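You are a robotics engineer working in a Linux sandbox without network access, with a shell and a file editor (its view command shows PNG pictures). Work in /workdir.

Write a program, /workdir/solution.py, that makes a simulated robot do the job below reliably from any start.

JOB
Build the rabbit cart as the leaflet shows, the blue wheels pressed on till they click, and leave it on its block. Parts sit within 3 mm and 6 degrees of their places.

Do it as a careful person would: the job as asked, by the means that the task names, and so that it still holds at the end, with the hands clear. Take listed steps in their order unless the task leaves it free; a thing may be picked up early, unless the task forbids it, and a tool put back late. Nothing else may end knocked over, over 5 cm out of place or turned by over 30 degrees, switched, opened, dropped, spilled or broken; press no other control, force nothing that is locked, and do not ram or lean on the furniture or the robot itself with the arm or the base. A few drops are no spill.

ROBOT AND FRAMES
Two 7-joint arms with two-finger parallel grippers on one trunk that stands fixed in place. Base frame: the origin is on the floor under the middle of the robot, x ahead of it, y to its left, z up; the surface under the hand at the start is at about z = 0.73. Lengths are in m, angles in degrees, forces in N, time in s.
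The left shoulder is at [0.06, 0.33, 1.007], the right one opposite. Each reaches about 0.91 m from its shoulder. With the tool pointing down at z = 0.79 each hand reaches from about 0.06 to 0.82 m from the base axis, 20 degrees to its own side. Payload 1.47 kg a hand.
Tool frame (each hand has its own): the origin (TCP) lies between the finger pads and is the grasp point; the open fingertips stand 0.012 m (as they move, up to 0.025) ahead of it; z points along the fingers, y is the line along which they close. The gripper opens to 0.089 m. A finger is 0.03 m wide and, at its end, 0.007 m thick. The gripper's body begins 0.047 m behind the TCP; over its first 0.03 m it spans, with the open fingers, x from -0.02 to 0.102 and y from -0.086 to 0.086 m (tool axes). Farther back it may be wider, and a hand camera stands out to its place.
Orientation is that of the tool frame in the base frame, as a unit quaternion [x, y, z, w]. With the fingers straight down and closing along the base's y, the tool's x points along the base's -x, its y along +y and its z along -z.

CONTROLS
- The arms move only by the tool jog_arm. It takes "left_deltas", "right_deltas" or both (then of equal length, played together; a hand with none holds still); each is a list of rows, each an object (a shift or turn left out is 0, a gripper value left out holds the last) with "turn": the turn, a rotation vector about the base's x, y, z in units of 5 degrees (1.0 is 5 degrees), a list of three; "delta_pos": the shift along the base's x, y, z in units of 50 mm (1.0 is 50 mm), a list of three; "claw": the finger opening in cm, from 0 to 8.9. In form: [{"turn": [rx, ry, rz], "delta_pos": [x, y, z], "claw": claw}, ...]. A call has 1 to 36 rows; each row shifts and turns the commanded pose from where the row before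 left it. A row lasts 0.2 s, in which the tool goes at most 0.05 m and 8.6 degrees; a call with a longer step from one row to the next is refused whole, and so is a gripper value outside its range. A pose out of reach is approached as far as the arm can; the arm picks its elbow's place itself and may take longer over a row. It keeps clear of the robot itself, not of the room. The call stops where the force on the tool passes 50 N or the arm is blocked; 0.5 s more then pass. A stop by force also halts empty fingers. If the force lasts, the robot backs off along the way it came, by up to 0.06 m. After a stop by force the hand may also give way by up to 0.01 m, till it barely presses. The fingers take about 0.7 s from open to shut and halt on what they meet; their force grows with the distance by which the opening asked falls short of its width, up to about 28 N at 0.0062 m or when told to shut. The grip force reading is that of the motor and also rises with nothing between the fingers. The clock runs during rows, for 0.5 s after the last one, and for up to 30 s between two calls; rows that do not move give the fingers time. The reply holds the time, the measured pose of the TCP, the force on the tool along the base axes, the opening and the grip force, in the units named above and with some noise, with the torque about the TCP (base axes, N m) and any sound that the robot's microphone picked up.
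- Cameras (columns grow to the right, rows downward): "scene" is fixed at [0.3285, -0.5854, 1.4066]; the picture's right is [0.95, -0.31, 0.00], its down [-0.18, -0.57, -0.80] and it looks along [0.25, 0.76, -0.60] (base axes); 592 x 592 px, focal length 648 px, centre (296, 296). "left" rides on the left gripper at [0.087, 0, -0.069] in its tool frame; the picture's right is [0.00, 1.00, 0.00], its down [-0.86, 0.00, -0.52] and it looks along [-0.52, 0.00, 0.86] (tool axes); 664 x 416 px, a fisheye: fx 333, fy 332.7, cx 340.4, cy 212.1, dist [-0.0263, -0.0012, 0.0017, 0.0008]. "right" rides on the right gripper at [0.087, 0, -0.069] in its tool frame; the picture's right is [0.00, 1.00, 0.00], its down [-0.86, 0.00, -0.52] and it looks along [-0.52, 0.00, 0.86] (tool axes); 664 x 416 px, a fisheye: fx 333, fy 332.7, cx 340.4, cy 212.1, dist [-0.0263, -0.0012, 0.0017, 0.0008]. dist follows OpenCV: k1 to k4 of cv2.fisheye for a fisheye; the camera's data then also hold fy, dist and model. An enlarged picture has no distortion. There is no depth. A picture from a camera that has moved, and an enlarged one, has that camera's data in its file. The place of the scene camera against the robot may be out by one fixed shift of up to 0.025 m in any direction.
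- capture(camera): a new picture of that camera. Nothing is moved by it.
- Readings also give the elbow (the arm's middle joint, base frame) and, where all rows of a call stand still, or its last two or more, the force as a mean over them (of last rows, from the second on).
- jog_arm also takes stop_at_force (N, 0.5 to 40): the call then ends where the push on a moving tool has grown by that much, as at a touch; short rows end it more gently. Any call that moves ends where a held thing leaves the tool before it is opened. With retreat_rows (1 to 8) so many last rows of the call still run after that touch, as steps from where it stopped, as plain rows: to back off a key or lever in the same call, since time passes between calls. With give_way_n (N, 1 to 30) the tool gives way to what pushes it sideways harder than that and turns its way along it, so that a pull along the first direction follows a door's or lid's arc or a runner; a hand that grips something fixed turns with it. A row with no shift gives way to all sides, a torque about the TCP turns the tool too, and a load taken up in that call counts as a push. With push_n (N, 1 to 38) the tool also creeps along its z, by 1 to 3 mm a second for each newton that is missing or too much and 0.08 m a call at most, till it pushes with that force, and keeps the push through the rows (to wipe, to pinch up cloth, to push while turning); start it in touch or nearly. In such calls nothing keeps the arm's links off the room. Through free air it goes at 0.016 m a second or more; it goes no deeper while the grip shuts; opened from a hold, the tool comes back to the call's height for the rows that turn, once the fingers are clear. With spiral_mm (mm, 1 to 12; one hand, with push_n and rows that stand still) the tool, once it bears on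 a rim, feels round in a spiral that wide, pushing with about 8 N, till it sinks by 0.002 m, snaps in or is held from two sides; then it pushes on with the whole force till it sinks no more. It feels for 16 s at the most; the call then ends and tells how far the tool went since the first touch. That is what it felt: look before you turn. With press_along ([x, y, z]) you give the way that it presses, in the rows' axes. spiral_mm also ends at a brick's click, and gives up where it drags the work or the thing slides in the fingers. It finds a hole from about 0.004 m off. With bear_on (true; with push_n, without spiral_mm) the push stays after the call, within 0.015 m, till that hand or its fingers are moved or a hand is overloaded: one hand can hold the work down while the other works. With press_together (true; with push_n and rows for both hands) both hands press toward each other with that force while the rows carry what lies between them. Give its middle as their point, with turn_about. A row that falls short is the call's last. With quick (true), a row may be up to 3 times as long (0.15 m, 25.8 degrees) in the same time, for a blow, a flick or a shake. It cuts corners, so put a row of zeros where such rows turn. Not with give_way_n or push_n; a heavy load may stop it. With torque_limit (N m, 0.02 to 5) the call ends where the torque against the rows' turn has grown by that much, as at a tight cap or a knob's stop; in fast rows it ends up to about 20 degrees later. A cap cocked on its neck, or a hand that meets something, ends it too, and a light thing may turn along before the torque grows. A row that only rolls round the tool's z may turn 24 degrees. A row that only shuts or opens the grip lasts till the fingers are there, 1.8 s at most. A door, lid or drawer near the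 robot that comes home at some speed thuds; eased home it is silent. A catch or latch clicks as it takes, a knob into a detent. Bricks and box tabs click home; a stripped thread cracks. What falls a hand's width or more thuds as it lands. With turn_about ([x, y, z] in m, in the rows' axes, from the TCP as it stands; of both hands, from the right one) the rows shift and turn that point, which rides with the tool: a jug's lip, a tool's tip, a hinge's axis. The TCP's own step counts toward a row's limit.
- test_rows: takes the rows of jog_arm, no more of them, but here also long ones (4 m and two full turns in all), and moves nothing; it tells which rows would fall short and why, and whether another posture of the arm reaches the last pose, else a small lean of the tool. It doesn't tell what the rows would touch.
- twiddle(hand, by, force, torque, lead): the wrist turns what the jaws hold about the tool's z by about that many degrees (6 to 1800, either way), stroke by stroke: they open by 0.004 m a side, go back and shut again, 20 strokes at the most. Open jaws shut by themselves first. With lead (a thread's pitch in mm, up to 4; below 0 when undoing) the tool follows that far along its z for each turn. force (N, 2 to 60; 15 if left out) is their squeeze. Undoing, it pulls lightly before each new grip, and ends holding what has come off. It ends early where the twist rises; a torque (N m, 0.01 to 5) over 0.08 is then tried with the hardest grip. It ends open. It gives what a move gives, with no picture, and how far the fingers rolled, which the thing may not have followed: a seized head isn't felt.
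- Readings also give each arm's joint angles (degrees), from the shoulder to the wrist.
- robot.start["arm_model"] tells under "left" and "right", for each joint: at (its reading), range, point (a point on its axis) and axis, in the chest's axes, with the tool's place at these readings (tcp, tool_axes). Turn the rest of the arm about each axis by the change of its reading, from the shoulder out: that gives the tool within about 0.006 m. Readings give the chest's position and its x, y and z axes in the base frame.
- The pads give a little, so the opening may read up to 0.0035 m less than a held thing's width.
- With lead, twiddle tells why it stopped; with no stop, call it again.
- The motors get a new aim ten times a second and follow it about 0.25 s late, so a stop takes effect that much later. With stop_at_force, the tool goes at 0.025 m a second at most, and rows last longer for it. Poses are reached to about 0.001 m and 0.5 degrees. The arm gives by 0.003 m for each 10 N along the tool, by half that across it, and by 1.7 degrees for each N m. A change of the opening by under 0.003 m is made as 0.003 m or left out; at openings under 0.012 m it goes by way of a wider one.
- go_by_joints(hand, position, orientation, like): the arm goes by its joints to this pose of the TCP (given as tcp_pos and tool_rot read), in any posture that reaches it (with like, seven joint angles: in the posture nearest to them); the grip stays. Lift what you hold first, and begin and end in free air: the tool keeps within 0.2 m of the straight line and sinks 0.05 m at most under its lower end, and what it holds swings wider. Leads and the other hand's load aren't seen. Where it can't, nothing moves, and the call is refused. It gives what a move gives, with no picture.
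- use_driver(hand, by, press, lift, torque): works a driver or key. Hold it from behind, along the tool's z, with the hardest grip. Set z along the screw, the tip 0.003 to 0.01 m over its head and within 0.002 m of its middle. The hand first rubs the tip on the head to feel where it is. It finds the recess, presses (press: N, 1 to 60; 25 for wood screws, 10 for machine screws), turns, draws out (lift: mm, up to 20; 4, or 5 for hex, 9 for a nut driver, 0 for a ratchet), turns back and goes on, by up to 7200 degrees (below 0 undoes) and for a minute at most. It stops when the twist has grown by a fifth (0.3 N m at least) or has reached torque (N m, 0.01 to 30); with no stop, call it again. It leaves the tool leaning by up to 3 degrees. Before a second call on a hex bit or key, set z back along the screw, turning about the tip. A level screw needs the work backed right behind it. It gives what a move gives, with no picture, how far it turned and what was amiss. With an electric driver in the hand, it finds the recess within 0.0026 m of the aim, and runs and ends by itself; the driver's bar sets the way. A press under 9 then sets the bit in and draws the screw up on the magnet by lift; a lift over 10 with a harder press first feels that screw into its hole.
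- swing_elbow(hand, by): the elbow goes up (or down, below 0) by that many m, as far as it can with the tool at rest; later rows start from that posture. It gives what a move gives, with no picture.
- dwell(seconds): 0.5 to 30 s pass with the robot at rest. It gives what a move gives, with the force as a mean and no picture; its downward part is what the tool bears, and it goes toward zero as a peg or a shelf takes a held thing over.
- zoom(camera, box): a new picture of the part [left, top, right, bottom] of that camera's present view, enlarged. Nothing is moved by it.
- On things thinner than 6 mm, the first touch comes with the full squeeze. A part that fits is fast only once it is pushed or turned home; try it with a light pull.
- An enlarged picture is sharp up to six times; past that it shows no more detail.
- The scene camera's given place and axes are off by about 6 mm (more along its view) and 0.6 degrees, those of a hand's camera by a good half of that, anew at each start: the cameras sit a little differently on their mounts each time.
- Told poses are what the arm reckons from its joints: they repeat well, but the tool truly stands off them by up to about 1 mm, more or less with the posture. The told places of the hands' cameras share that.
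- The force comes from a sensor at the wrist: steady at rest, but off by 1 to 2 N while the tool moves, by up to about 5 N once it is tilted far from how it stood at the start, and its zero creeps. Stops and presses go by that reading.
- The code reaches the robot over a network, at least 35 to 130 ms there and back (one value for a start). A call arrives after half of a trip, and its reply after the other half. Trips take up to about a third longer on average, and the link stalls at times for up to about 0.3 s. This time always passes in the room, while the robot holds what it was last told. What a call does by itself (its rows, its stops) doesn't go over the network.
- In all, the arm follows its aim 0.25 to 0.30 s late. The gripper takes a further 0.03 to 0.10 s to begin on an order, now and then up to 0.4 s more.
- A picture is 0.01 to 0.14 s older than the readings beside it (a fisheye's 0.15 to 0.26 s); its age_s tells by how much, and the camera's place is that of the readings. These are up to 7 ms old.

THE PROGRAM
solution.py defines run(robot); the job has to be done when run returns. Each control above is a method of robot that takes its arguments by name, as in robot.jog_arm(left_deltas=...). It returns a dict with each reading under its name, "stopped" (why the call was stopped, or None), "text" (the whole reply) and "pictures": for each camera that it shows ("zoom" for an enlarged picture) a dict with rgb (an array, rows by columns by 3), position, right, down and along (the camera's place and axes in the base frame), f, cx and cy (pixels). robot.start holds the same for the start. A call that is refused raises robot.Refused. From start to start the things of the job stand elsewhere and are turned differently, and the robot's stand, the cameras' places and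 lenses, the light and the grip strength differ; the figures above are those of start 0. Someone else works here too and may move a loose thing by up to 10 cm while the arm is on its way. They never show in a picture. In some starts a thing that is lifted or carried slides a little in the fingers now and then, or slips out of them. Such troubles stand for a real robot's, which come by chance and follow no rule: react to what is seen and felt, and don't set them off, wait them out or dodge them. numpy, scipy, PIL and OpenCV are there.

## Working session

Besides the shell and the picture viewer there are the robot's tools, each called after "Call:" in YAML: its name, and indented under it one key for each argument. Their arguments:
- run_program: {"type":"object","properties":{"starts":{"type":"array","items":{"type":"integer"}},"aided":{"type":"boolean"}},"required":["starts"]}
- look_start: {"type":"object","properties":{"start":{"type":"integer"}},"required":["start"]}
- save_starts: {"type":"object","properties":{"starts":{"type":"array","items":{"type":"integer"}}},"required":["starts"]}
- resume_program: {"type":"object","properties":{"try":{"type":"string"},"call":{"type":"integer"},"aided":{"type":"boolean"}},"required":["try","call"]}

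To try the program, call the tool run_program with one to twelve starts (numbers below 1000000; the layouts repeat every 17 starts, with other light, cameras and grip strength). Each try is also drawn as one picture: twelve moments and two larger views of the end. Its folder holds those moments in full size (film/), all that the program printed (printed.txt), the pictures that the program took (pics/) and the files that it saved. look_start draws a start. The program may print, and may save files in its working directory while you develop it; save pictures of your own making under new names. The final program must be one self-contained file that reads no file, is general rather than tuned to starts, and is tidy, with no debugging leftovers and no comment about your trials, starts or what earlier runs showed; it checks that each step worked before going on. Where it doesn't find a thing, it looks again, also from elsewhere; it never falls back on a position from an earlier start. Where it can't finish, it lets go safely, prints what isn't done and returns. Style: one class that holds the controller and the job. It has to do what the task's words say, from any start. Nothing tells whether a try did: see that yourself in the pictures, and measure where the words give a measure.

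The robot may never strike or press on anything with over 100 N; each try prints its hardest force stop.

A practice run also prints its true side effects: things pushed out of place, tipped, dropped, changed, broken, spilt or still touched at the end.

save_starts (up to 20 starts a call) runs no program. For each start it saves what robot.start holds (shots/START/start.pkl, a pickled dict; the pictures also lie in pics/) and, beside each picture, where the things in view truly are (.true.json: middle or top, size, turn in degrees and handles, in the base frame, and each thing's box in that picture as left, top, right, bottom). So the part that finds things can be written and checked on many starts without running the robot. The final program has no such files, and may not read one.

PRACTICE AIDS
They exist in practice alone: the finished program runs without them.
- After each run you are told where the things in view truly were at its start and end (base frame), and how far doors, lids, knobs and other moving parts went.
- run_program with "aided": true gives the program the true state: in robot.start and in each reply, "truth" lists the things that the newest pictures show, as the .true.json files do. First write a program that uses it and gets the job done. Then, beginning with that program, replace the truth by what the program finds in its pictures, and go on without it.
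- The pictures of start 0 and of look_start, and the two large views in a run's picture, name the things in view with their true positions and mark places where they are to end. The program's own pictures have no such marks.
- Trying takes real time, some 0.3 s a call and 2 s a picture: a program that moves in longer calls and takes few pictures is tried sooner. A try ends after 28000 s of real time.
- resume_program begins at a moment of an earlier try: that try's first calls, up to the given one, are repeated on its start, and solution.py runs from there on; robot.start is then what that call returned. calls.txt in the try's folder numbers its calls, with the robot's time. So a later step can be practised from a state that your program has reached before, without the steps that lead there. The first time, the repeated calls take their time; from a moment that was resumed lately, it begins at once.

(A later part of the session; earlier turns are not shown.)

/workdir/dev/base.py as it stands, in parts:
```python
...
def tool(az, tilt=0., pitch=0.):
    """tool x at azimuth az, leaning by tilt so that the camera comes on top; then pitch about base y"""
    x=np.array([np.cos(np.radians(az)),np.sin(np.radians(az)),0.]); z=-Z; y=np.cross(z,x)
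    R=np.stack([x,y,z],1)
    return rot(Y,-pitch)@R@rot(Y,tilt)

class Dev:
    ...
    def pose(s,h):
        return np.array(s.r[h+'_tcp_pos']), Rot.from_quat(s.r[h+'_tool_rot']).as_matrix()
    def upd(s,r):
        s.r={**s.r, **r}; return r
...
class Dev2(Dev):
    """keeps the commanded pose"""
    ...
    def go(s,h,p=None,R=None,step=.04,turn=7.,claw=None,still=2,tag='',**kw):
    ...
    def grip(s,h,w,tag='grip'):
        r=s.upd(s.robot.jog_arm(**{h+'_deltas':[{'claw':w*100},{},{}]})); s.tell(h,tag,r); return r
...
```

View /workdir/pics/m1.png

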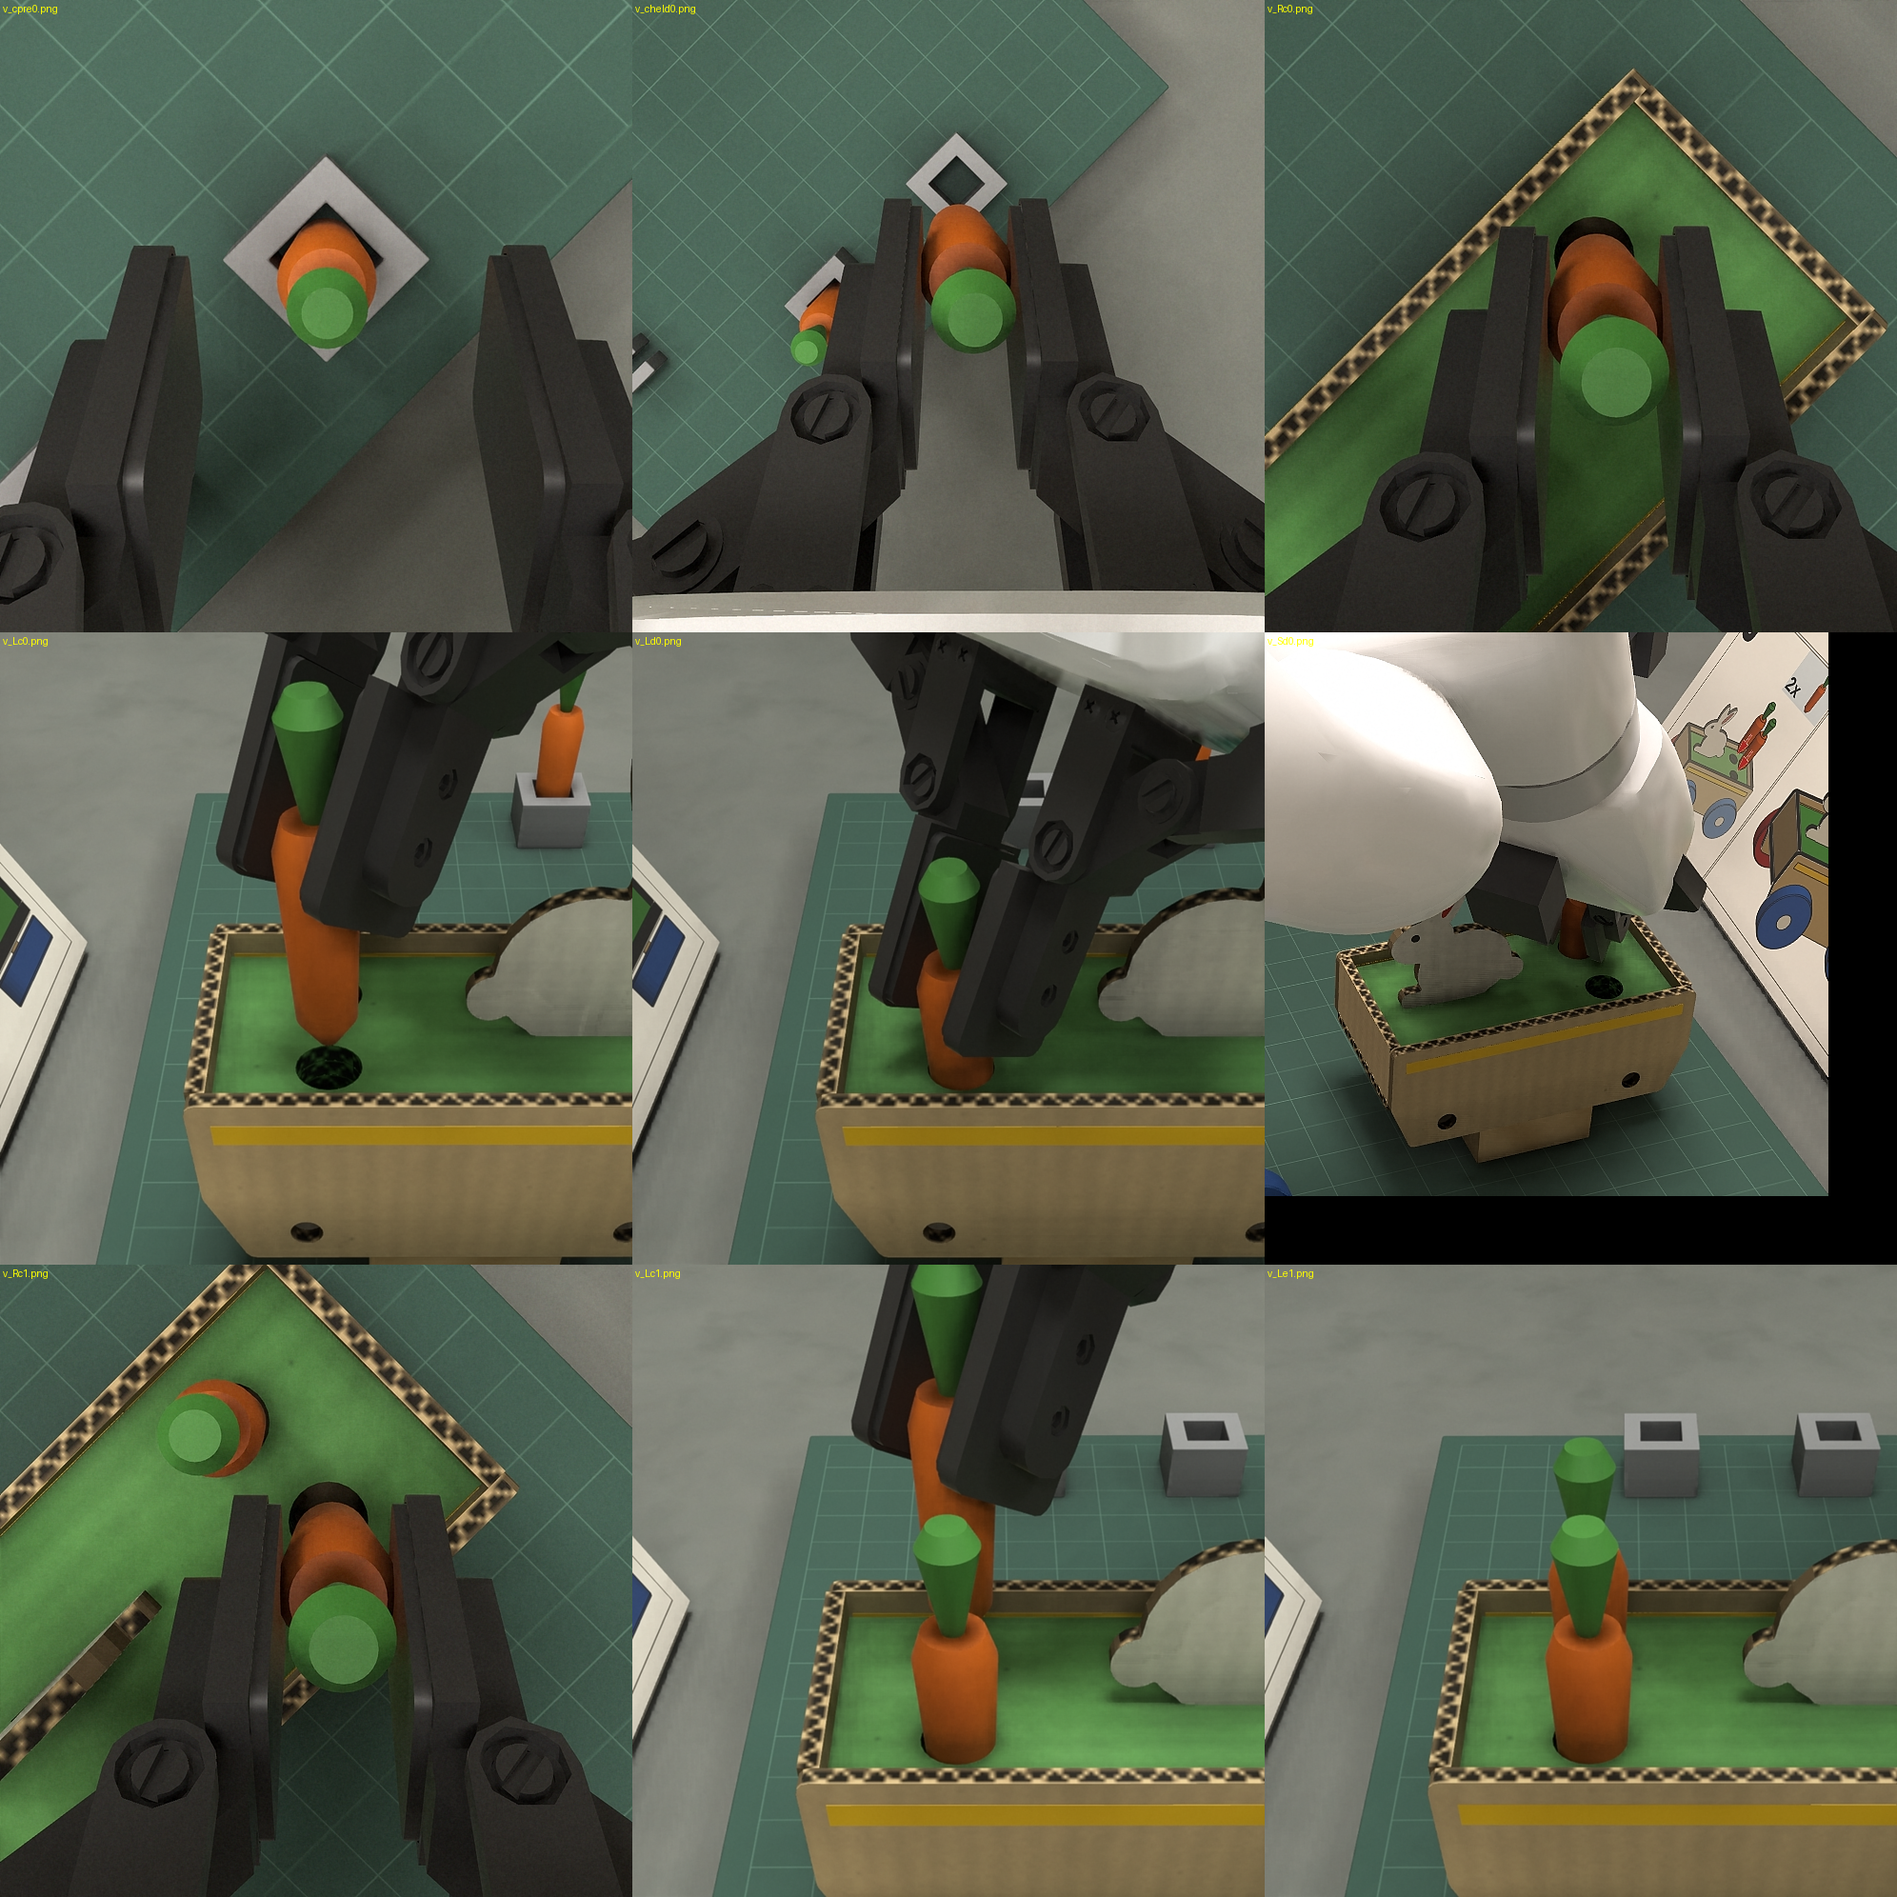

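```bash
cd /workdir
cat > dev/e11.py <<'EOF'
def run(robot):
    d=Dev2(robot); quiet=lambda *a:None
    T0=robot.start['truth']; B=np.array([t['centre'] for t in T0 if t['name']=='cart body'][0])*[1,1,0]; print('B',B)
    def tell(h,tag,r):
        ex={k:v for k,v in r.items() if not k.startswith(('left_','right_','chest')) and k not in('text','clock','pictures','truth','stopped') and 'joints allow' not in k}
        if r['stopped'] or ex: print('  !!',tag,h,r['clock'],d.pose(h)[0],d.r[h+'_width'],r['stopped'],ex)
    d.tell=tell
    seen=[]
    def look(h,tag,show=None):
        r=robot.capture(camera=h)
        for t in r.get('truth',[]):
            c=np.array(t['centre']); key=(t['name'],tuple(t['centre']),t['tilt'])
            if 'leaflet' in t['name'] or 'board' in t['name']: continue
            rel=c-B; home=min(np.linalg.norm(rel-np.array(q)) for q in [(0,0,.798),(-.15,.205,.775),(-.15,.06,.775),(-.15,-.061,.775),(-.15,-.126,.775),(-.149,-.195,.796),(-.06,-.24,.787),(.015,-.24,.787)])
            if home>.0025 and key not in seen:
                p,R=d.pose(h); inh=R.T@(c-p)
                if np.linalg.norm(inh)<.09: print('  ',tag,d.r['clock'],t['name'],'in hand',np.round(inh*1000),t['yaw'],t['tilt'],'w',d.r[h+'_width'])
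                else: print('  ',tag,d.r['clock'],t['name'],'MOVED rel',np.round(rel*1000),t['yaw'],t['tilt']); seen.append(key)
    g=np.array([.0093,0,.0178])
    for h,R in(('right',tool(90,40)),('left',tool(-90,40))):
        d.upd(robot.go_by_joints(hand=h,position=list(B+[-.15,.25 if h=='left' else -.2,1.0]),orientation=list(Rot.from_matrix(R).as_quat()),like=[15,35,0,85,40,70,-90] if h=='right' else [-15,35,0,85,-40,70,90])); d.cmd[h]=d.pose(h)
    jobs=[('left',tool(-90,40),[-.15,.249,.7755],g,.064),('left',tool(-90,40),[-.15,.104,.7755],g,.064),('right',tool(90,40),[-.15,-.061,.7755],g,.064),('right',tool(90,40),[-.15,-.126,.7755],g,.064),
          ('right',tool(0,20),[-.15,-.195,.80],np.array([0,0,.012]),.03),('right',tool(45,30),[.015,-.24,.797],np.array([.004,0,.014]),.04),('right',tool(45,30),[-.06,-.24,.797],np.array([.004,0,.014]),.04)]
    for k,(h,R,W,gg,w) in enumerate(jobs):
        P=B+W-R@gg; up=np.array([0,0,.12]); print('part',k)
        d.go(h,P+up*1.2,R,claw=w); look(h,'pre')
        d.go(h,P+[0,0,.03]); 
        if d.go(h,P,step=.015,stop_at_force=5)['stopped']: look(h,'hit'); d.go(h,P+up*1.2); continue
        d.grip(h,0); d.go(h,P+up,step=.02); look(h,'lifted')
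        if d.r[h+'_width']>.002:
            Q=B+[-.06,.15 if h=='left' else -.1,.92]
            d.go(h,Q,step=.02); d.go(h,Q+[0,0,-.02],step=.002); look(h,'carried'); d.go(h,P+up,step=.02); look(h,'back')
            d.go(h,P+[0,0,.03]); d.go(h,P+[0,0,.001],step=.01,stop_at_force=4)
        d.grip(h,w); d.go(h,P+up*1.2)
        if k==1: d.go(h,B+[-.15,.3,1.0])
    look('scene' if 0 else 'right','end')
EOF
cat dev/base.py dev/e11.py > solution.py
```

```text
(no output)
```

Call:
run_program:
  starts: [1,2,3,4,5,6,7,8,9,10,11,12]
  aided: true

```text
start 1: the program ran to its end; ended at 164 s after 106 calls; force stops 0; side effects: none; picture: runs/013_start1/film.png
truly, at the start (base frame, m): red wheel axle middle [0.51, 0.105, 0.775], turned 90.0 degrees; wooden carrot middle [0.6, -0.34, 0.787], turned -90.0 degrees; red wheel axle middle [0.51, -0.04, 0.775], turned 90.0 degrees; wooden carrot middle [0.675, -0.34, 0.787], turned -90.0 degrees; rabbit driver middle [0.511, -0.295, 0.796], turned -90.0 degrees; blue wheel middle [0.51, -0.161, 0.775], turned -64.0 degrees; blue wheel middle [0.51, -0.226, 0.775], turned -64.0 degrees; cart body middle [0.66, -0.1, 0.798], turned -90.0 degrees; cart board middle [0.615, -0.1, 0.757], turned -90.0 degrees
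truly, at the end (base frame, m): red wheel axle middle [0.51, 0.105, 0.775], turned 90.0 degrees; wooden carrot middle [0.6, -0.339, 0.787], turned -90.0 degrees; red wheel axle middle [0.51, -0.04, 0.775], turned 90.0 degrees; wooden carrot middle [0.675, -0.34, 0.787], turned -90.0 degrees; rabbit driver middle [0.511, -0.295, 0.796], turned -90.0 degrees; blue wheel middle [0.509, -0.161, 0.776], turned -179.0 degrees; blue wheel middle [0.51, -0.226, 0.775], turned -64.0 degrees; cart body middle [0.66, -0.1, 0.798], turned -90.0 degrees; cart board middle [0.615, -0.1, 0.757], turned -90.0 degrees; cart leaflet middle [0.938, -0.092, 0.863], turned -86.0 degrees
B [ 0.66 -0.1   0.  ]
part 0
   lifted 15.3 red wheel axle in hand [43. -1. 46.] 90.0 90 w 0.0509
   carried 21.1 red wheel axle in hand [43. -1. 46.] 96.0 90 w 0.0509
   back 23.8 red wheel axle in hand [42.  0. 46.] 91.0 90 w 0.0509
part 1
   lifted 40.4 red wheel axle in hand [41. -0. 47.] 77.0 90 w 0.0509
   carried 45.6 red wheel axle in hand [41. -0. 47.] 83.0 90 w 0.0509
   back 47.7 red wheel axle in hand [42. -0. 46.] 79.0 90 w 0.0509
part 2
   lifted 65.9 blue wheel in hand [ 8. -0. 18.] 180.0 90 w 0.0512
   carried 71.2 blue wheel in hand [ 8.  0. 18.] 180.0 90 w 0.0512
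   back 73.3 blue wheel in hand [ 8.  0. 18.] 180.0 90 w 0.0512
part 3
  !!  right 84.4 [ 0.5094 -0.2437  0.8116] 0.0643 stopped in row 1 (right hand): the force on the tool changed by as much as was asked; the commanded pose now lies on the row's line, as far along as the tool got {'stopped in row 1 (right hand)': "the force on the tool changed by as much as was asked; the commanded pose now lies on the row's line, as far along as the tool got"}
part 4
   lifted 97.6 rabbit driver in hand [-1.  0. 16.] -90.0 0 w 0.0048
   carried 103.2 rabbit driver in hand [-1. -0. 16.] -90.0 0 w 0.0048
   back 105.7 rabbit driver in hand [-1. -1. 15.] -90.0 0 w 0.0048
  !!  right 109.1 [ 0.5068 -0.2947  0.8251] 0.0048 stopped in row 3 (right hand): the force on the tool changed by as much as was asked; the commanded pose now lies on the row's line, as far along as the tool got {'stopped in row 3 (right hand)': "the force on the tool changed by as much as was asked; the commanded pose now lies on the row's line, as far along as the tool got"}
part 5
   lifted 122.7 wooden carrot in hand [-0. -0. 23.] -90.0 0 w 0.0179
   carried 128.8 wooden carrot in hand [-0. -0. 24.] -90.0 0 w 0.0179
   back 131.6 wooden carrot in hand [-0. -0. 24.] -90.0 0 w 0.0179
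part 6
   lifted 148.2 wooden carrot in hand [-0.  0. 24.] -90.0 1 w 0.0179
   carried 154.1 wooden carrot in hand [ 0. -0. 23.] -90.0 0 w 0.0179
   back 156.7 wooden carrot in hand [ 0. -0. 24.] -90.0 0 w 0.0179

start 2: the program crashed; ended at 0 s after 0 calls; force stops 0; side effects: none; picture: runs/013_start2/film.png
truly, at the start (base frame, m): red wheel axle middle [0.61, 0.205, 0.775], turned 90.0 degrees; wooden carrot middle [0.7, -0.24, 0.787], turned -90.0 degrees; red wheel axle middle [0.61, 0.06, 0.775], turned 90.0 degrees; wooden carrot middle [0.775, -0.24, 0.787], turned -90.0 degrees; rabbit driver middle [0.611, -0.195, 0.796], turned -90.0 degrees; blue wheel middle [0.61, -0.061, 0.775], turned -64.0 degrees; blue wheel middle [0.61, -0.126, 0.775], turned -64.0 degrees
truly, at the end (base frame, m): red wheel axle middle [0.61, 0.205, 0.775], turned 90.0 degrees; wooden carrot middle [0.7, -0.24, 0.787], turned -90.0 degrees; red wheel axle middle [0.61, 0.06, 0.775], turned 90.0 degrees; wooden carrot middle [0.775, -0.24, 0.787], turned -90.0 degrees; rabbit driver middle [0.611, -0.195, 0.796], turned -90.0 degrees; blue wheel middle [0.61, -0.061, 0.775], turned -64.0 degrees; blue wheel middle [0.61, -0.126, 0.775], turned -64.0 degrees
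Traceback (most recent call last):
  File "solution.py", line 108, in run
    T0=robot.start['truth']; B=np.array([t['centre'] for t in T0 if t['name']=='cart body'][0])*[1,1,0]; print('B',B)
                                        ~~~~~~~~~~~~~~~~~~~~~~~~~~~~~~~~~~~~~~~~~~~~~~~~~~~^^^
IndexError: list index out of range

start 3: the program crashed; ended at 0 s after 0 calls; force stops 0; side effects: none; picture: runs/013_start3/film.png
truly, at the start (base frame, m): red wheel axle middle [0.56, 0.255, 0.775], turned 90.0 degrees; wooden carrot middle [0.65, -0.19, 0.787], turned -90.0 degrees; red wheel axle middle [0.56, 0.11, 0.775], turned 90.0 degrees; wooden carrot middle [0.725, -0.19, 0.787], turned -90.0 degrees; rabbit driver middle [0.561, -0.145, 0.796], turned -90.0 degrees; blue wheel middle [0.56, -0.011, 0.775], turned -64.0 degrees; blue wheel middle [0.56, -0.076, 0.775], turned -64.0 degrees
truly, at the end (base frame, m): red wheel axle middle [0.56, 0.255, 0.775], turned 90.0 degrees; wooden carrot middle [0.65, -0.19, 0.787], turned -90.0 degrees; red wheel axle middle [0.56, 0.11, 0.775], turned 90.0 degrees; wooden carrot middle [0.725, -0.19, 0.787], turned -90.0 degrees; rabbit driver middle [0.561, -0.145, 0.796], turned -90.0 degrees; blue wheel middle [0.56, -0.011, 0.775], turned -64.0 degrees; blue wheel middle [0.56, -0.076, 0.775], turned -64.0 degrees
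Traceback (most recent call last):
  File "solution.py", line 108, in run
    T0=robot.start['truth']; B=np.array([t['centre'] for t in T0 if t['name']=='cart body'][0])*[1,1,0]; print('B',B)
                                        ~~~~~~~~~~~~~~~~~~~~~~~~~~~~~~~~~~~~~~~~~~~~~~~~~~~^^^
IndexError: list index out of range

start 4: the program ran to its end; ended at 167 s after 106 calls; force stops 0; side effects: none; picture: runs/013_start4/film.png
truly, at the start (base frame, m): red wheel axle middle [0.56, 0.255, 0.775], turned 90.0 degrees; wooden carrot middle [0.65, -0.19, 0.787], turned -90.0 degrees; red wheel axle middle [0.56, 0.11, 0.775], turned 90.0 degrees; wooden carrot middle [0.725, -0.19, 0.787], turned -90.0 degrees; rabbit driver middle [0.561, -0.145, 0.796], turned -90.0 degrees; blue wheel middle [0.56, -0.011, 0.775], turned -64.0 degrees; blue wheel middle [0.56, -0.076, 0.775], turned -64.0 degrees; cart body middle [0.71, 0.05, 0.798], turned -90.0 degrees; cart board middle [0.665, 0.05, 0.757], turned -90.0 degrees
truly, at the end (base frame, m): red wheel axle middle [0.56, 0.255, 0.775], turned 90.0 degrees; wooden carrot middle [0.65, -0.19, 0.787], turned -90.0 degrees; red wheel axle middle [0.561, 0.11, 0.775], turned 90.0 degrees; wooden carrot middle [0.725, -0.19, 0.787], turned -90.0 degrees; rabbit driver middle [0.561, -0.145, 0.796], turned -90.0 degrees; blue wheel middle [0.561, 0.014, 0.761], turned -90.0 degrees; blue wheel middle [0.56, -0.076, 0.776], turned 3.0 degrees; cart body middle [0.71, 0.05, 0.798], turned -90.0 degrees; cart board middle [0.665, 0.05, 0.757], turned -90.0 degrees; cart leaflet middle [0.981, 0.02, 0.863], turned -83.0 degrees
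B [0.71 0.05 0.  ]
part 0
   lifted 17.7 red wheel axle in hand [44. -0. 46.] 13.0 90 w 0.0512
   carried 23.6 red wheel axle in hand [44. -1. 46.] 3.0 90 w 0.0512
   back 26.3 red wheel axle in hand [43. -1. 46.] 3.0 90 w 0.0512
part 1
   lifted 43.0 red wheel axle in hand [43. -0. 46.] 8.0 90 w 0.0512
   carried 48.3 red wheel axle in hand [44. -0. 46.] 9.0 90 w 0.0512
   back 50.4 red wheel axle in hand [43. -1. 46.] 8.0 90 w 0.0512
part 2
   lifted 69.0 blue wheel in hand [10.  1. 18.] 151.0 90 w 0.0508
   carried 74.3 blue wheel in hand [ 9.  0. 18.] 153.0 90 w 0.0508
   back 76.4 blue wheel in hand [ 9.  1. 18.] 153.0 90 w 0.0508
  !!  right 80.0 [ 0.5603 -0.0313  0.7907] 0.0508 stopped in row 4 (right hand): the force on the tool changed by as much as was asked; the commanded pose now lies on the row's line, as far along as the tool got {'stopped in row 4 (right hand)': "the force on the tool changed by as much as was asked; the commanded pose now lies on the row's line, as far along as the tool got"}
part 3
   pre 84.7 blue wheel MOVED rel [-149.  -36.  761.] -90.0 12
  !!  right 87.4 [ 0.5603 -0.0933  0.8166] 0.0643 stopped in row 1 (right hand): the force on the tool changed by as much as was asked; the commanded pose now lies on the row's line, as far along as the tool got {'stopped in row 1 (right hand)': "the force on the tool changed by as much as was asked; the commanded pose now lies on the row's line, as far along as the tool got"}
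part 4
   lifted 100.7 rabbit driver in hand [ 0.  0. 17.] -90.0 1 w 0.0048
   carried 106.4 rabbit driver in hand [ 0.  1. 17.] -90.0 0 w 0.0048
   back 108.9 rabbit driver in hand [ 1.  0. 16.] -90.0 0 w 0.0048
  !!  right 112.2 [ 0.5554 -0.1448  0.8257] 0.0048 stopped in row 3 (right hand): the force on the tool changed by as much as was asked; the commanded pose now lies on the row's line, as far along as the tool got {'stopped in row 3 (right hand)': "the force on the tool changed by as much as was asked; the commanded pose now lies on the row's line, as far along as the tool got"}
part 5
   lifted 125.8 wooden carrot in hand [ 1.  0. 24.] -90.0 1 w 0.018
   carried 131.9 wooden carrot in hand [ 0.  1. 24.] -90.0 1 w 0.018
   back 134.8 wooden carrot in hand [-0.  1. 23.] -90.0 1 w 0.018
part 6
   lifted 151.0 wooden carrot in hand [ 0.  0. 23.] -90.0 1 w 0.018
   carried 156.9 wooden carrot in hand [ 1.  1. 24.] -90.0 1 w 0.018
   back 159.6 wooden carrot in hand [ 0.  1. 24.] -90.0 1 w 0.018

start 5: the program crashed; ended at 0 s after 0 calls; force stops 0; side effects: none; picture: runs/013_start5/film.png
truly, at the start (base frame, m): red wheel axle middle [0.51, 0.205, 0.775], turned 90.0 degrees; wooden carrot middle [0.6, -0.24, 0.787], turned -90.0 degrees; red wheel axle middle [0.51, 0.06, 0.775], turned 90.0 degrees; wooden carrot middle [0.675, -0.24, 0.787], turned -90.0 degrees; rabbit driver middle [0.511, -0.195, 0.796], turned -90.0 degrees; blue wheel middle [0.51, -0.061, 0.775], turned -64.0 degrees; blue wheel middle [0.51, -0.126, 0.775], turned -64.0 degrees
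truly, at the end (base frame, m): red wheel axle middle [0.51, 0.205, 0.775], turned 90.0 degrees; wooden carrot middle [0.6, -0.24, 0.787], turned -90.0 degrees; red wheel axle middle [0.51, 0.06, 0.775], turned 90.0 degrees; wooden carrot middle [0.675, -0.24, 0.787], turned -90.0 degrees; rabbit driver middle [0.511, -0.195, 0.796], turned -90.0 degrees; blue wheel middle [0.51, -0.061, 0.775], turned -64.0 degrees; blue wheel middle [0.51, -0.126, 0.775], turned -64.0 degrees
Traceback (most recent call last):
  File "solution.py", line 108, in run
    T0=robot.start['truth']; B=np.array([t['centre'] for t in T0 if t['name']=='cart body'][0])*[1,1,0]; print('B',B)
                                        ~~~~~~~~~~~~~~~~~~~~~~~~~~~~~~~~~~~~~~~~~~~~~~~~~~~^^^
IndexError: list index out of range

start 6: the program crashed; ended at 0 s after 0 calls; force stops 0; side effects: none; picture: runs/013_start6/film.png
truly, at the start (base frame, m): red wheel axle middle [0.61, 0.205, 0.775], turned 90.0 degrees; wooden carrot middle [0.7, -0.24, 0.787], turned -90.0 degrees; red wheel axle middle [0.61, 0.06, 0.775], turned 90.0 degrees; wooden carrot middle [0.775, -0.24, 0.787], turned -90.0 degrees; rabbit driver middle [0.611, -0.195, 0.796], turned -90.0 degrees; blue wheel middle [0.61, -0.061, 0.775], turned -64.0 degrees; blue wheel middle [0.61, -0.126, 0.775], turned -64.0 degrees
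truly, at the end (base frame, m): red wheel axle middle [0.61, 0.205, 0.775], turned 90.0 degrees; wooden carrot middle [0.7, -0.24, 0.787], turned -90.0 degrees; red wheel axle middle [0.61, 0.06, 0.775], turned 90.0 degrees; wooden carrot middle [0.775, -0.24, 0.787], turned -90.0 degrees; rabbit driver middle [0.611, -0.195, 0.796], turned -90.0 degrees; blue wheel middle [0.61, -0.061, 0.775], turned -64.0 degrees; blue wheel middle [0.61, -0.126, 0.775], turned -64.0 degrees
Traceback (most recent call last):
  File "solution.py", line 108, in run
    T0=robot.start['truth']; B=np.array([t['centre'] for t in T0 if t['name']=='cart body'][0])*[1,1,0]; print('B',B)
                                        ~~~~~~~~~~~~~~~~~~~~~~~~~~~~~~~~~~~~~~~~~~~~~~~~~~~^^^
IndexError: list index out of range

start 7: the program crashed; ended at 0 s after 0 calls; force stops 0; side effects: none; picture: runs/013_start7/film.png
truly, at the start (base frame, m): red wheel axle middle [0.51, 0.155, 0.775], turned 90.0 degrees; wooden carrot middle [0.6, -0.29, 0.787], turned -90.0 degrees; red wheel axle middle [0.51, 0.01, 0.775], turned 90.0 degrees; wooden carrot middle [0.675, -0.29, 0.787], turned -90.0 degrees; rabbit driver middle [0.511, -0.245, 0.796], turned -90.0 degrees; blue wheel middle [0.51, -0.111, 0.775], turned -64.0 degrees; blue wheel middle [0.51, -0.176, 0.775], turned -64.0 degrees
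truly, at the end (base frame, m): red wheel axle middle [0.51, 0.155, 0.775], turned 90.0 degrees; wooden carrot middle [0.6, -0.29, 0.787], turned -90.0 degrees; red wheel axle middle [0.51, 0.01, 0.775], turned 90.0 degrees; wooden carrot middle [0.675, -0.29, 0.787], turned -90.0 degrees; rabbit driver middle [0.511, -0.245, 0.796], turned -90.0 degrees; blue wheel middle [0.51, -0.111, 0.775], turned -64.0 degrees; blue wheel middle [0.51, -0.176, 0.775], turned -64.0 degrees
Traceback (most recent call last):
  File "solution.py", line 108, in run
    T0=robot.start['truth']; B=np.array([t['centre'] for t in T0 if t['name']=='cart body'][0])*[1,1,0]; print('B',B)
                                        ~~~~~~~~~~~~~~~~~~~~~~~~~~~~~~~~~~~~~~~~~~~~~~~~~~~^^^
IndexError: list index out of range

start 8: the program ran to its end; ended at 162 s after 106 calls; force stops 0; side effects: cart rabbit on the floor; picture: runs/013_start8/film.png
truly, at the start (base frame, m): red wheel axle middle [0.41, 0.155, 0.775], turned 90.0 degrees; wooden carrot middle [0.5, -0.29, 0.787], turned -90.0 degrees; red wheel axle middle [0.41, 0.01, 0.775], turned 90.0 degrees; wooden carrot middle [0.575, -0.29, 0.787], turned -90.0 degrees; rabbit driver middle [0.411, -0.245, 0.796], turned -90.0 degrees; blue wheel middle [0.41, -0.111, 0.775], turned -64.0 degrees; blue wheel middle [0.41, -0.176, 0.775], turned -64.0 degrees; cart body middle [0.56, -0.05, 0.798], turned -90.0 degrees; cart board middle [0.515, -0.05, 0.757], turned -90.0 degrees
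truly, at the end (base frame, m): red wheel axle middle [0.411, 0.155, 0.775], turned 90.0 degrees; wooden carrot middle [0.5, -0.289, 0.787], turned -76.0 degrees; red wheel axle middle [0.41, 0.01, 0.775], turned 90.0 degrees; wooden carrot middle [0.503, -0.253, 0.759], turned 104.0 degrees; rabbit driver middle [-0.273, -0.244, 0.022], turned -91.0 degrees; blue wheel middle [0.411, -0.111, 0.775], turned -45.0 degrees; blue wheel middle [0.41, -0.176, 0.775], turned -64.0 degrees; cart body middle [0.56, -0.05, 0.798], turned -90.0 degrees; cart board middle [0.515, -0.05, 0.757], turned -90.0 degrees; cart leaflet middle [0.806, -0.006, 0.863], turned -89.0 degrees
B [ 0.56 -0.05  0.  ]
part 0
   lifted 14.2 red wheel axle in hand [43.  0. 47.] 157.0 90 w 0.0508
   carried 20.1 red wheel axle in hand [43. -0. 47.] 158.0 90 w 0.0508
   back 22.8 red wheel axle in hand [43.  0. 47.] 156.0 90 w 0.0508
part 1
   lifted 39.3 red wheel axle in hand [43. -0. 47.] 8.0 90 w 0.0508
   carried 44.7 red wheel axle in hand [41.  0. 50.] 86.0 93 w 0.0508
   back 46.8 red wheel axle in hand [41.  0. 49.] 86.0 93 w 0.0508
part 2
   lifted 65.5 blue wheel in hand [ 9.  0. 18.] 0.0 90 w 0.0508
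   carried 70.8 blue wheel in hand [ 9. -1. 17.] 0.0 90 w 0.0508
   back 72.9 blue wheel in hand [10. -0. 18.] 0.0 90 w 0.0508
part 3
  !!  right 84.2 [ 0.4103 -0.1942  0.8119] 0.0645 stopped in row 1 (right hand): the force on the tool changed by as much as was asked; the commanded pose now lies on the row's line, as far along as the tool got {'stopped in row 1 (right hand)': "the force on the tool changed by as much as was asked; the commanded pose now lies on the row's line, as far along as the tool got"}
part 4
   lifted 97.5 rabbit driver in hand [-12.  -0.  45.] -90.0 4 w 0.0049
   carried 103.3 rabbit driver in hand [-12.   0.  46.] -90.0 4 w 0.0049
   back 105.8 rabbit driver in hand [-13.   0.  46.] -90.0 4 w 0.0049
  !!  right 108.5 [ 0.4063 -0.2449  0.8438] 0.0049 stopped in row 1 (right hand): the force on the tool changed by as much as was asked; the commanded pose now lies on the row's line, as far along as the tool got {'stopped in row 1 (right hand)': "the force on the tool changed by as much as was asked; the commanded pose now lies on the row's line, as far along as the tool got"}
  !! grip right 109.9 [ 0.4062 -0.245   0.8437] 0.03 None {'heard': 'thud'}
part 5
   pre 113.9 rabbit driver MOVED rel [-833. -194.   22.] -91.0 117
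   lifted 121.7 wooden carrot in hand [-0. -0. 23.] -90.0 0 w 0.0181
   carried 127.8 wooden carrot in hand [ 0. -0. 23.] -90.0 0 w 0.0181
  !!  right 129.7 [ 0.5485 -0.2585  0.919 ] 0.0 stopped in row 7 (right hand): the held thing left the tool; the commanded pose is now the measured one {'heard': 'thud', 'stopped in row 7 (right hand)': 'the held thing left the tool; the commanded pose is now the measured one'}
   back 129.7 wooden carrot MOVED rel [ -57. -203.  759.] 104.0 87
part 6
   lifted 146.5 wooden carrot in hand [-2. -0. 22.] -86.0 3 w 0.0181
   carried 152.4 wooden carrot in hand [-2. -1. 22.] -86.0 3 w 0.0181
   back 155.1 wooden carrot in hand [-2.  1. 22.] -86.0 3 w 0.0181

start 9: the program ran to its end; ended at 160 s after 106 calls; force stops 0; side effects: none; picture: runs/013_start9/film.png
truly, at the start (base frame, m): red wheel axle middle [0.41, 0.205, 0.775], turned 90.0 degrees; wooden carrot middle [0.5, -0.24, 0.787], turned -90.0 degrees; red wheel axle middle [0.41, 0.06, 0.775], turned 90.0 degrees; wooden carrot middle [0.575, -0.24, 0.787], turned -90.0 degrees; rabbit driver middle [0.411, -0.195, 0.796], turned -90.0 degrees; blue wheel middle [0.41, -0.061, 0.775], turned -64.0 degrees; blue wheel middle [0.41, -0.126, 0.775], turned -64.0 degrees; cart body middle [0.56, 0.0, 0.798], turned -90.0 degrees; cart board middle [0.515, 0.0, 0.757], turned -90.0 degrees
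truly, at the end (base frame, m): red wheel axle middle [0.41, 0.205, 0.775], turned 90.0 degrees; wooden carrot middle [0.5, -0.24, 0.787], turned -90.0 degrees; red wheel axle middle [0.41, 0.06, 0.775], turned 90.0 degrees; wooden carrot middle [0.575, -0.24, 0.787], turned -90.0 degrees; rabbit driver middle [0.41, -0.195, 0.796], turned -90.0 degrees; blue wheel middle [0.41, -0.053, 0.779], turned -90.0 degrees; blue wheel middle [0.41, -0.126, 0.775], turned -64.0 degrees; cart body middle [0.56, 0.0, 0.798], turned -90.0 degrees; cart board middle [0.515, 0.0, 0.757], turned -90.0 degrees; cart leaflet middle [0.845, -0.081, 0.863], turned -102.0 degrees
B [0.56 0.   0.  ]
part 0
   lifted 14.0 red wheel axle in hand [43. -0. 47.] 0.0 90 w 0.0511
   carried 19.8 red wheel axle in hand [44. -0. 46.] 1.0 90 w 0.0511
   back 22.4 red wheel axle in hand [43. -1. 47.] 1.0 90 w 0.0511
part 1
   lifted 38.6 red wheel axle in hand [43. -1. 46.] 4.0 90 w 0.0511
   carried 43.8 red wheel axle in hand [43. -1. 46.] 5.0 90 w 0.0511
   back 45.9 red wheel axle in hand [43. -1. 47.] 5.0 90 w 0.0511
part 2
   lifted 64.0 blue wheel in hand [ 5. -0. 18.] 89.0 92 w 0.0507
   carried 69.2 blue wheel in hand [ 5.  0. 18.] 89.0 92 w 0.0507
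   back 71.3 blue wheel in hand [ 6. -0. 18.] 89.0 92 w 0.0507
  !!  right 74.7 [ 0.4097 -0.0794  0.7936] 0.0507 stopped in row 3 (right hand): the force on the tool changed by as much as was asked; the commanded pose now lies on the row's line, as far along as the tool got {'stopped in row 3 (right hand)': "the force on the tool changed by as much as was asked; the commanded pose now lies on the row's line, as far along as the tool got"}
part 3
   pre 79.2 blue wheel MOVED rel [-150.  -53.  779.] -90.0 69
  !!  right 81.8 [ 0.4099 -0.1439  0.812 ] 0.0644 stopped in row 1 (right hand): the force on the tool changed by as much as was asked; the commanded pose now lies on the row's line, as far along as the tool got {'stopped in row 1 (right hand)': "the force on the tool changed by as much as was asked; the commanded pose now lies on the row's line, as far along as the tool got"}
part 4
   lifted 94.8 rabbit driver in hand [-1. -0. 15.] -90.0 0 w 0.0047
   carried 100.5 rabbit driver in hand [-1. -0. 15.] -90.0 0 w 0.0047
   back 102.9 rabbit driver in hand [-1. -0. 15.] -90.0 0 w 0.0047
part 5
   lifted 119.9 wooden carrot in hand [-1. -0. 23.] -90.0 1 w 0.0181
   carried 125.9 wooden carrot in hand [-2. -0. 23.] -90.0 1 w 0.0181
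   back 128.7 wooden carrot in hand [-2.  0. 23.] -90.0 1 w 0.0181
part 6
   lifted 144.7 wooden carrot in hand [-1. -0. 23.] -90.0 1 w 0.0181
   carried 150.5 wooden carrot in hand [-2. -0. 23.] -90.0 1 w 0.0181
   back 153.1 wooden carrot in hand [-1. -0. 23.] -90.0 1 w 0.0181

start 10: the program ran to its end; ended at 166 s after 106 calls; force stops 0; side effects: none; picture: runs/013_start10/film.png
truly, at the start (base frame, m): red wheel axle middle [0.41, 0.105, 0.775], turned 90.0 degrees; wooden carrot middle [0.5, -0.34, 0.787], turned -90.0 degrees; red wheel axle middle [0.41, -0.04, 0.775], turned 90.0 degrees; wooden carrot middle [0.575, -0.34, 0.787], turned -90.0 degrees; rabbit driver middle [0.411, -0.295, 0.796], turned -90.0 degrees; blue wheel middle [0.41, -0.161, 0.775], turned -64.0 degrees; blue wheel middle [0.41, -0.226, 0.775], turned -64.0 degrees; cart body middle [0.56, -0.1, 0.798], turned -90.0 degrees; cart board middle [0.515, -0.1, 0.757], turned -90.0 degrees
truly, at the end (base frame, m): red wheel axle middle [0.41, 0.105, 0.775], turned 89.0 degrees; wooden carrot middle [0.5, -0.34, 0.787], turned -90.0 degrees; red wheel axle middle [0.409, -0.04, 0.775], turned 90.0 degrees; wooden carrot middle [0.457, -0.222, 0.759], turned -45.0 degrees; rabbit driver middle [0.411, -0.295, 0.796], turned -90.0 degrees; blue wheel middle [0.409, -0.161, 0.776], turned -179.0 degrees; blue wheel middle [0.41, -0.226, 0.775], turned -64.0 degrees; cart body middle [0.56, -0.1, 0.798], turned -90.0 degrees; cart board middle [0.515, -0.1, 0.757], turned -90.0 degrees
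 in hand [43.  1. 47.] 12.0 90 w 0.0511
   back 23.3 red wheel axle in hand [44.  0. 47.] 12.0 90 w 0.0511
  !!  left 26.9 [0.4104 0.1684 0.7905] 0.0511 stopped in row 4 (left hand): the force on the tool changed by as much as was asked; the commanded pose now lies on the row's line, as far along as the tool got {'stopped in row 4 (left hand)': "the force on the tool changed by as much as was asked; the commanded pose now lies on the row's line, as far along as the tool got"}
part 1
   lifted 39.7 red wheel axle in hand [42. -0. 47.] 161.0 90 w 0.0508
   carried 45.1 red wheel axle in hand [43. -0. 46.] 162.0 90 w 0.0508
   back 47.2 red wheel axle in hand [42.  0. 47.] 161.0 90 w 0.0508
part 2
   lifted 66.4 blue wheel in hand [ 9. -0. 17.] 173.0 90 w 0.0508
   carried 71.7 blue wheel in hand [ 9. -0. 17.] 174.0 90 w 0.0508
   back 73.9 blue wheel in hand [ 9. -0. 18.] 174.0 90 w 0.0508
part 3
  !!  right 85.4 [ 0.4097 -0.2442  0.8113] 0.0644 stopped in row 2 (right hand): the force on the tool changed by as much as was asked; the commanded pose now lies on the row's line, as far along as the tool got {'stopped in row 2 (right hand)': "the force on the tool changed by as much as was asked; the commanded pose now lies on the row's line, as far along as the tool got"}
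part 4
   lifted 98.8 rabbit driver in hand [ 0. -1. 15.] -90.0 0 w 0.0047
   carried 104.6 rabbit driver in hand [-0. -1. 16.] -90.0 0 w 0.0047
   back 107.1 rabbit driver in hand [ 0. -0. 16.] -90.0 0 w 0.0047
  !!  right 110.5 [ 0.4056 -0.2951  0.8245] 0.0047 stopped in row 3 (right hand): the force on the tool changed by as much as was asked; the commanded pose now lies on the row's line, as far along as the tool got {'stopped in row 3 (right hand)': "the force on the tool changed by as much as was asked; the commanded pose now lies on the row's line, as far along as the tool got"}
part 5
   lifted 124.1 wooden carrot in hand [-1. -1. 23.] -90.0 1 w 0.018
  !!  right 127.0 [ 0.4994 -0.1998  0.9202] 0.0 stopped in row 11 (right hand): the held thing left the tool; the commanded pose is now the measured one {'stopped in row 11 (right hand)': 'the held thing left the tool; the commanded pose is now the measured one'}
   carried 130.3 wooden carrot MOVED rel [-103. -122.  759.] -45.0 87
part 6
   lifted 150.0 wooden carrot in hand [-1. -1. 23.] -90.0 0 w 0.018
   carried 155.9 wooden carrot in hand [-2. -0. 23.] -90.0 0 w 0.018
   back 158.7 wooden carrot in hand [-1. -0. 23.] -90.0 0 w 0.018

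start 11: the program ran to its end; ended at 163 s after 106 calls; force stops 0; side effects: none; picture: runs/013_start11/film.png
truly, at the start (base frame, m): red wheel axle middle [0.41, 0.155, 0.775], turned 90.0 degrees; wooden carrot middle [0.5, -0.29, 0.787], turned -90.0 degrees; red wheel axle middle [0.41, 0.01, 0.775], turned 90.0 degrees; wooden carrot middle [0.575, -0.29, 0.787], turned -90.0 degrees; rabbit driver middle [0.411, -0.245, 0.796], turned -90.0 degrees; blue wheel middle [0.41, -0.111, 0.775], turned -64.0 degrees; blue wheel middle [0.41, -0.176, 0.775], turned -64.0 degrees; cart body middle [0.56, -0.05, 0.798], turned -90.0 degrees; cart board middle [0.515, -0.05, 0.757], turned -90.0 degrees
truly, at the end (base frame, m): red wheel axle middle [0.41, 0.155, 0.775], turned 90.0 degrees; wooden carrot middle [0.5, -0.29, 0.787], turned -90.0 degrees; red wheel axle middle [0.41, 0.01, 0.775], turned 90.0 degrees; wooden carrot middle [0.575, -0.29, 0.787], turned -90.0 degrees; rabbit driver middle [0.41, -0.245, 0.796], turned -90.0 degrees; blue wheel middle [0.411, -0.085, 0.761], turned -91.0 degrees; blue wheel middle [0.41, -0.176, 0.776], turned -177.0 degrees; cart body middle [0.56, -0.05, 0.798], turned -90.0 degrees; cart board middle [0.515, -0.05, 0.757], turned -90.0 degrees; cart leaflet middle [0.836, -0.047, 0.863], turned -102.0 degrees
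.0 90 w 0.0509
   back 47.1 red wheel axle in hand [43.  0. 47.] 175.0 90 w 0.0509
  !!  left 50.7 [0.4102 0.0724 0.791 ] 0.0509 stopped in row 4 (left hand): the force on the tool changed by as much as was asked; the commanded pose now lies on the row's line, as far along as the tool got {'stopped in row 4 (left hand)': "the force on the tool changed by as much as was asked; the commanded pose now lies on the row's line, as far along as the tool got"}
part 2
   lifted 65.3 blue wheel in hand [ 4.  0. 19.] 96.0 92 w 0.0509
   carried 70.6 blue wheel in hand [ 4. -0. 19.] 96.0 92 w 0.0509
   back 72.7 blue wheel in hand [ 4. -0. 18.] 96.0 92 w 0.0509
  !!  right 76.2 [ 0.4107 -0.1296  0.7977] 0.0509 stopped in row 3 (right hand): the force on the tool changed by as much as was asked; the commanded pose now lies on the row's line, as far along as the tool got {'stopped in row 3 (right hand)': "the force on the tool changed by as much as was asked; the commanded pose now lies on the row's line, as far along as the tool got"}
part 3
   pre 80.9 blue wheel MOVED rel [-149.  -35.  761.] -91.0 12
  !!  right 83.6 [ 0.4094 -0.1941  0.817 ] 0.0643 stopped in row 1 (right hand): the force on the tool changed by as much as was asked; the commanded pose now lies on the row's line, as far along as the tool got {'stopped in row 1 (right hand)': "the force on the tool changed by as much as was asked; the commanded pose now lies on the row's line, as far along as the tool got"}
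part 4
   lifted 97.0 rabbit driver in hand [ 0.  1. 16.] -90.0 1 w 0.0048
   carried 102.8 rabbit driver in hand [ 0.  1. 16.] -90.0 1 w 0.0048
   back 105.3 rabbit driver in hand [-0.  1. 16.] -90.0 0 w 0.0048
  !!  right 108.6 [ 0.4056 -0.2455  0.8254] 0.0048 stopped in row 3 (right hand): the force on the tool changed by as much as was asked; the commanded pose now lies on the row's line, as far along as the tool got {'stopped in row 3 (right hand)': "the force on the tool changed by as much as was asked; the commanded pose now lies on the row's line, as far along as the tool got"}
part 5
   lifted 122.0 wooden carrot in hand [-1. -0. 23.] -90.0 0 w 0.018
   carried 128.1 wooden carrot in hand [-1. -0. 24.] -90.0 0 w 0.018
   back 131.0 wooden carrot in hand [-1. -0. 23.] -90.0 0 w 0.018
part 6
   lifted 147.3 wooden carrot in hand [-1.  0. 24.] -90.0 0 w 0.018
   carried 153.5 wooden carrot in hand [-1.  0. 23.] -90.0 0 w 0.018
   back 156.2 wooden carrot in hand [-1. -0. 23.] -90.0 0 w 0.018

start 12: the program ran to its end; ended at 162 s after 106 calls; force stops 0; side effects: none; picture: runs/013_start12/film.png
truly, at the start (base frame, m): red wheel axle middle [0.51, 0.255, 0.775], turned 90.0 degrees; wooden carrot middle [0.6, -0.19, 0.787], turned -90.0 degrees; red wheel axle middle [0.51, 0.11, 0.775], turned 90.0 degrees; wooden carrot middle [0.675, -0.19, 0.787], turned -90.0 degrees; rabbit driver middle [0.511, -0.145, 0.796], turned -90.0 degrees; blue wheel middle [0.51, -0.011, 0.775], turned -64.0 degrees; blue wheel middle [0.51, -0.076, 0.775], turned -64.0 degrees; cart body middle [0.66, 0.05, 0.798], turned -90.0 degrees; cart board middle [0.615, 0.05, 0.757], turned -90.0 degrees
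truly, at the end (base frame, m): red wheel axle middle [0.509, 0.255, 0.775], turned 92.0 degrees; wooden carrot middle [0.6, -0.19, 0.787], turned -90.0 degrees; red wheel axle middle [0.509, 0.11, 0.775], turned 90.0 degrees; wooden carrot middle [0.675, -0.19, 0.787], turned -90.0 degrees; rabbit driver middle [0.511, -0.145, 0.796], turned -90.0 degrees; blue wheel middle [0.511, 0.012, 0.762], turned -90.0 degrees; blue wheel middle [0.51, -0.076, 0.776], turned 179.0 degrees; cart body middle [0.66, 0.05, 0.798], turned -90.0 degrees; cart board middle [0.615, 0.05, 0.757], turned -90.0 degrees
B [0.66 0.05 0.  ]
part 0
   lifted 17.4 red wheel axle in hand [43. -1. 46.] 164.0 90 w 0.0512
   carried 23.1 red wheel axle in hand [42. -1. 47.] 164.0 90 w 0.0512
   back 25.8 red wheel axle in hand [42. -0. 47.] 160.0 90 w 0.0512
part 1
   lifted 41.7 red wheel axle in hand [40. -0. 50.] 91.0 94 w 0.0508
   carried 46.8 red wheel axle in hand [40.  0. 50.] 91.0 94 w 0.0508
   back 48.9 red wheel axle in hand [39.  0. 50.] 91.0 94 w 0.0508
part 2
   lifted 66.9 blue wheel in hand [10. -1. 18.] -76.0 90 w 0.0508
   carried 72.0 blue wheel in hand [10. -0. 18.] 117.0 90 w 0.0508
   back 74.1 blue wheel in hand [ 9.  0. 17.] 116.0 90 w 0.0508
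  !!  right 77.5 [ 0.5112 -0.0307  0.7905] 0.0508 stopped in row 4 (right hand): the force on the tool changed by as much as was asked; the commanded pose now lies on the row's line, as far along as the tool got {'stopped in row 4 (right hand)': "the force on the tool changed by as much as was asked; the commanded pose now lies on the row's line, as far along as the tool got"}
part 3
   pre 82.0 blue wheel MOVED rel [-149.  -38.  762.] -90.0 13
  !!  right 84.7 [ 0.5098 -0.0935  0.8123] 0.0644 stopped in row 1 (right hand): the force on the tool changed by as much as was asked; the commanded pose now lies on the row's line, as far along as the tool got {'stopped in row 1 (right hand)': "the force on the tool changed by as much as was asked; the commanded pose now lies on the row's line, as far along as the tool got"}
part 4
   lifted 97.5 rabbit driver in hand [ 0.  0. 16.] -90.0 0 w 0.0048
   carried 103.1 rabbit driver in hand [-0.  0. 16.] -90.0 0 w 0.0048
   back 105.5 rabbit driver in hand [ 0.  0. 16.] -90.0 0 w 0.0048
  !!  right 108.7 [ 0.505  -0.1459  0.8255] 0.0048 stopped in row 3 (right hand): the force on the tool changed by as much as was asked; the commanded pose now lies on the row's line, as far along as the tool got {'stopped in row 3 (right hand)': "the force on the tool changed by as much as was asked; the commanded pose now lies on the row's line, as far along as the tool got"}
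part 5
   lifted 121.7 wooden carrot in hand [-1. -0. 22.] -90.0 1 w 0.018
   carried 127.7 wooden carrot in hand [-1.  0. 21.] -90.0 1 w 0.018
   back 130.5 wooden carrot in hand [-1. -0. 22.] -90.0 1 w 0.018
part 6
   lifted 146.2 wooden carrot in hand [-1.  0. 23.] -90.0 0 w 0.018
   carried 152.2 wooden carrot in hand [-1. -1. 22.] -90.0 0 w 0.018
   back 154.8 wooden carrot in hand [-1.  0. 23.] -90.0 0 w 0.018
```

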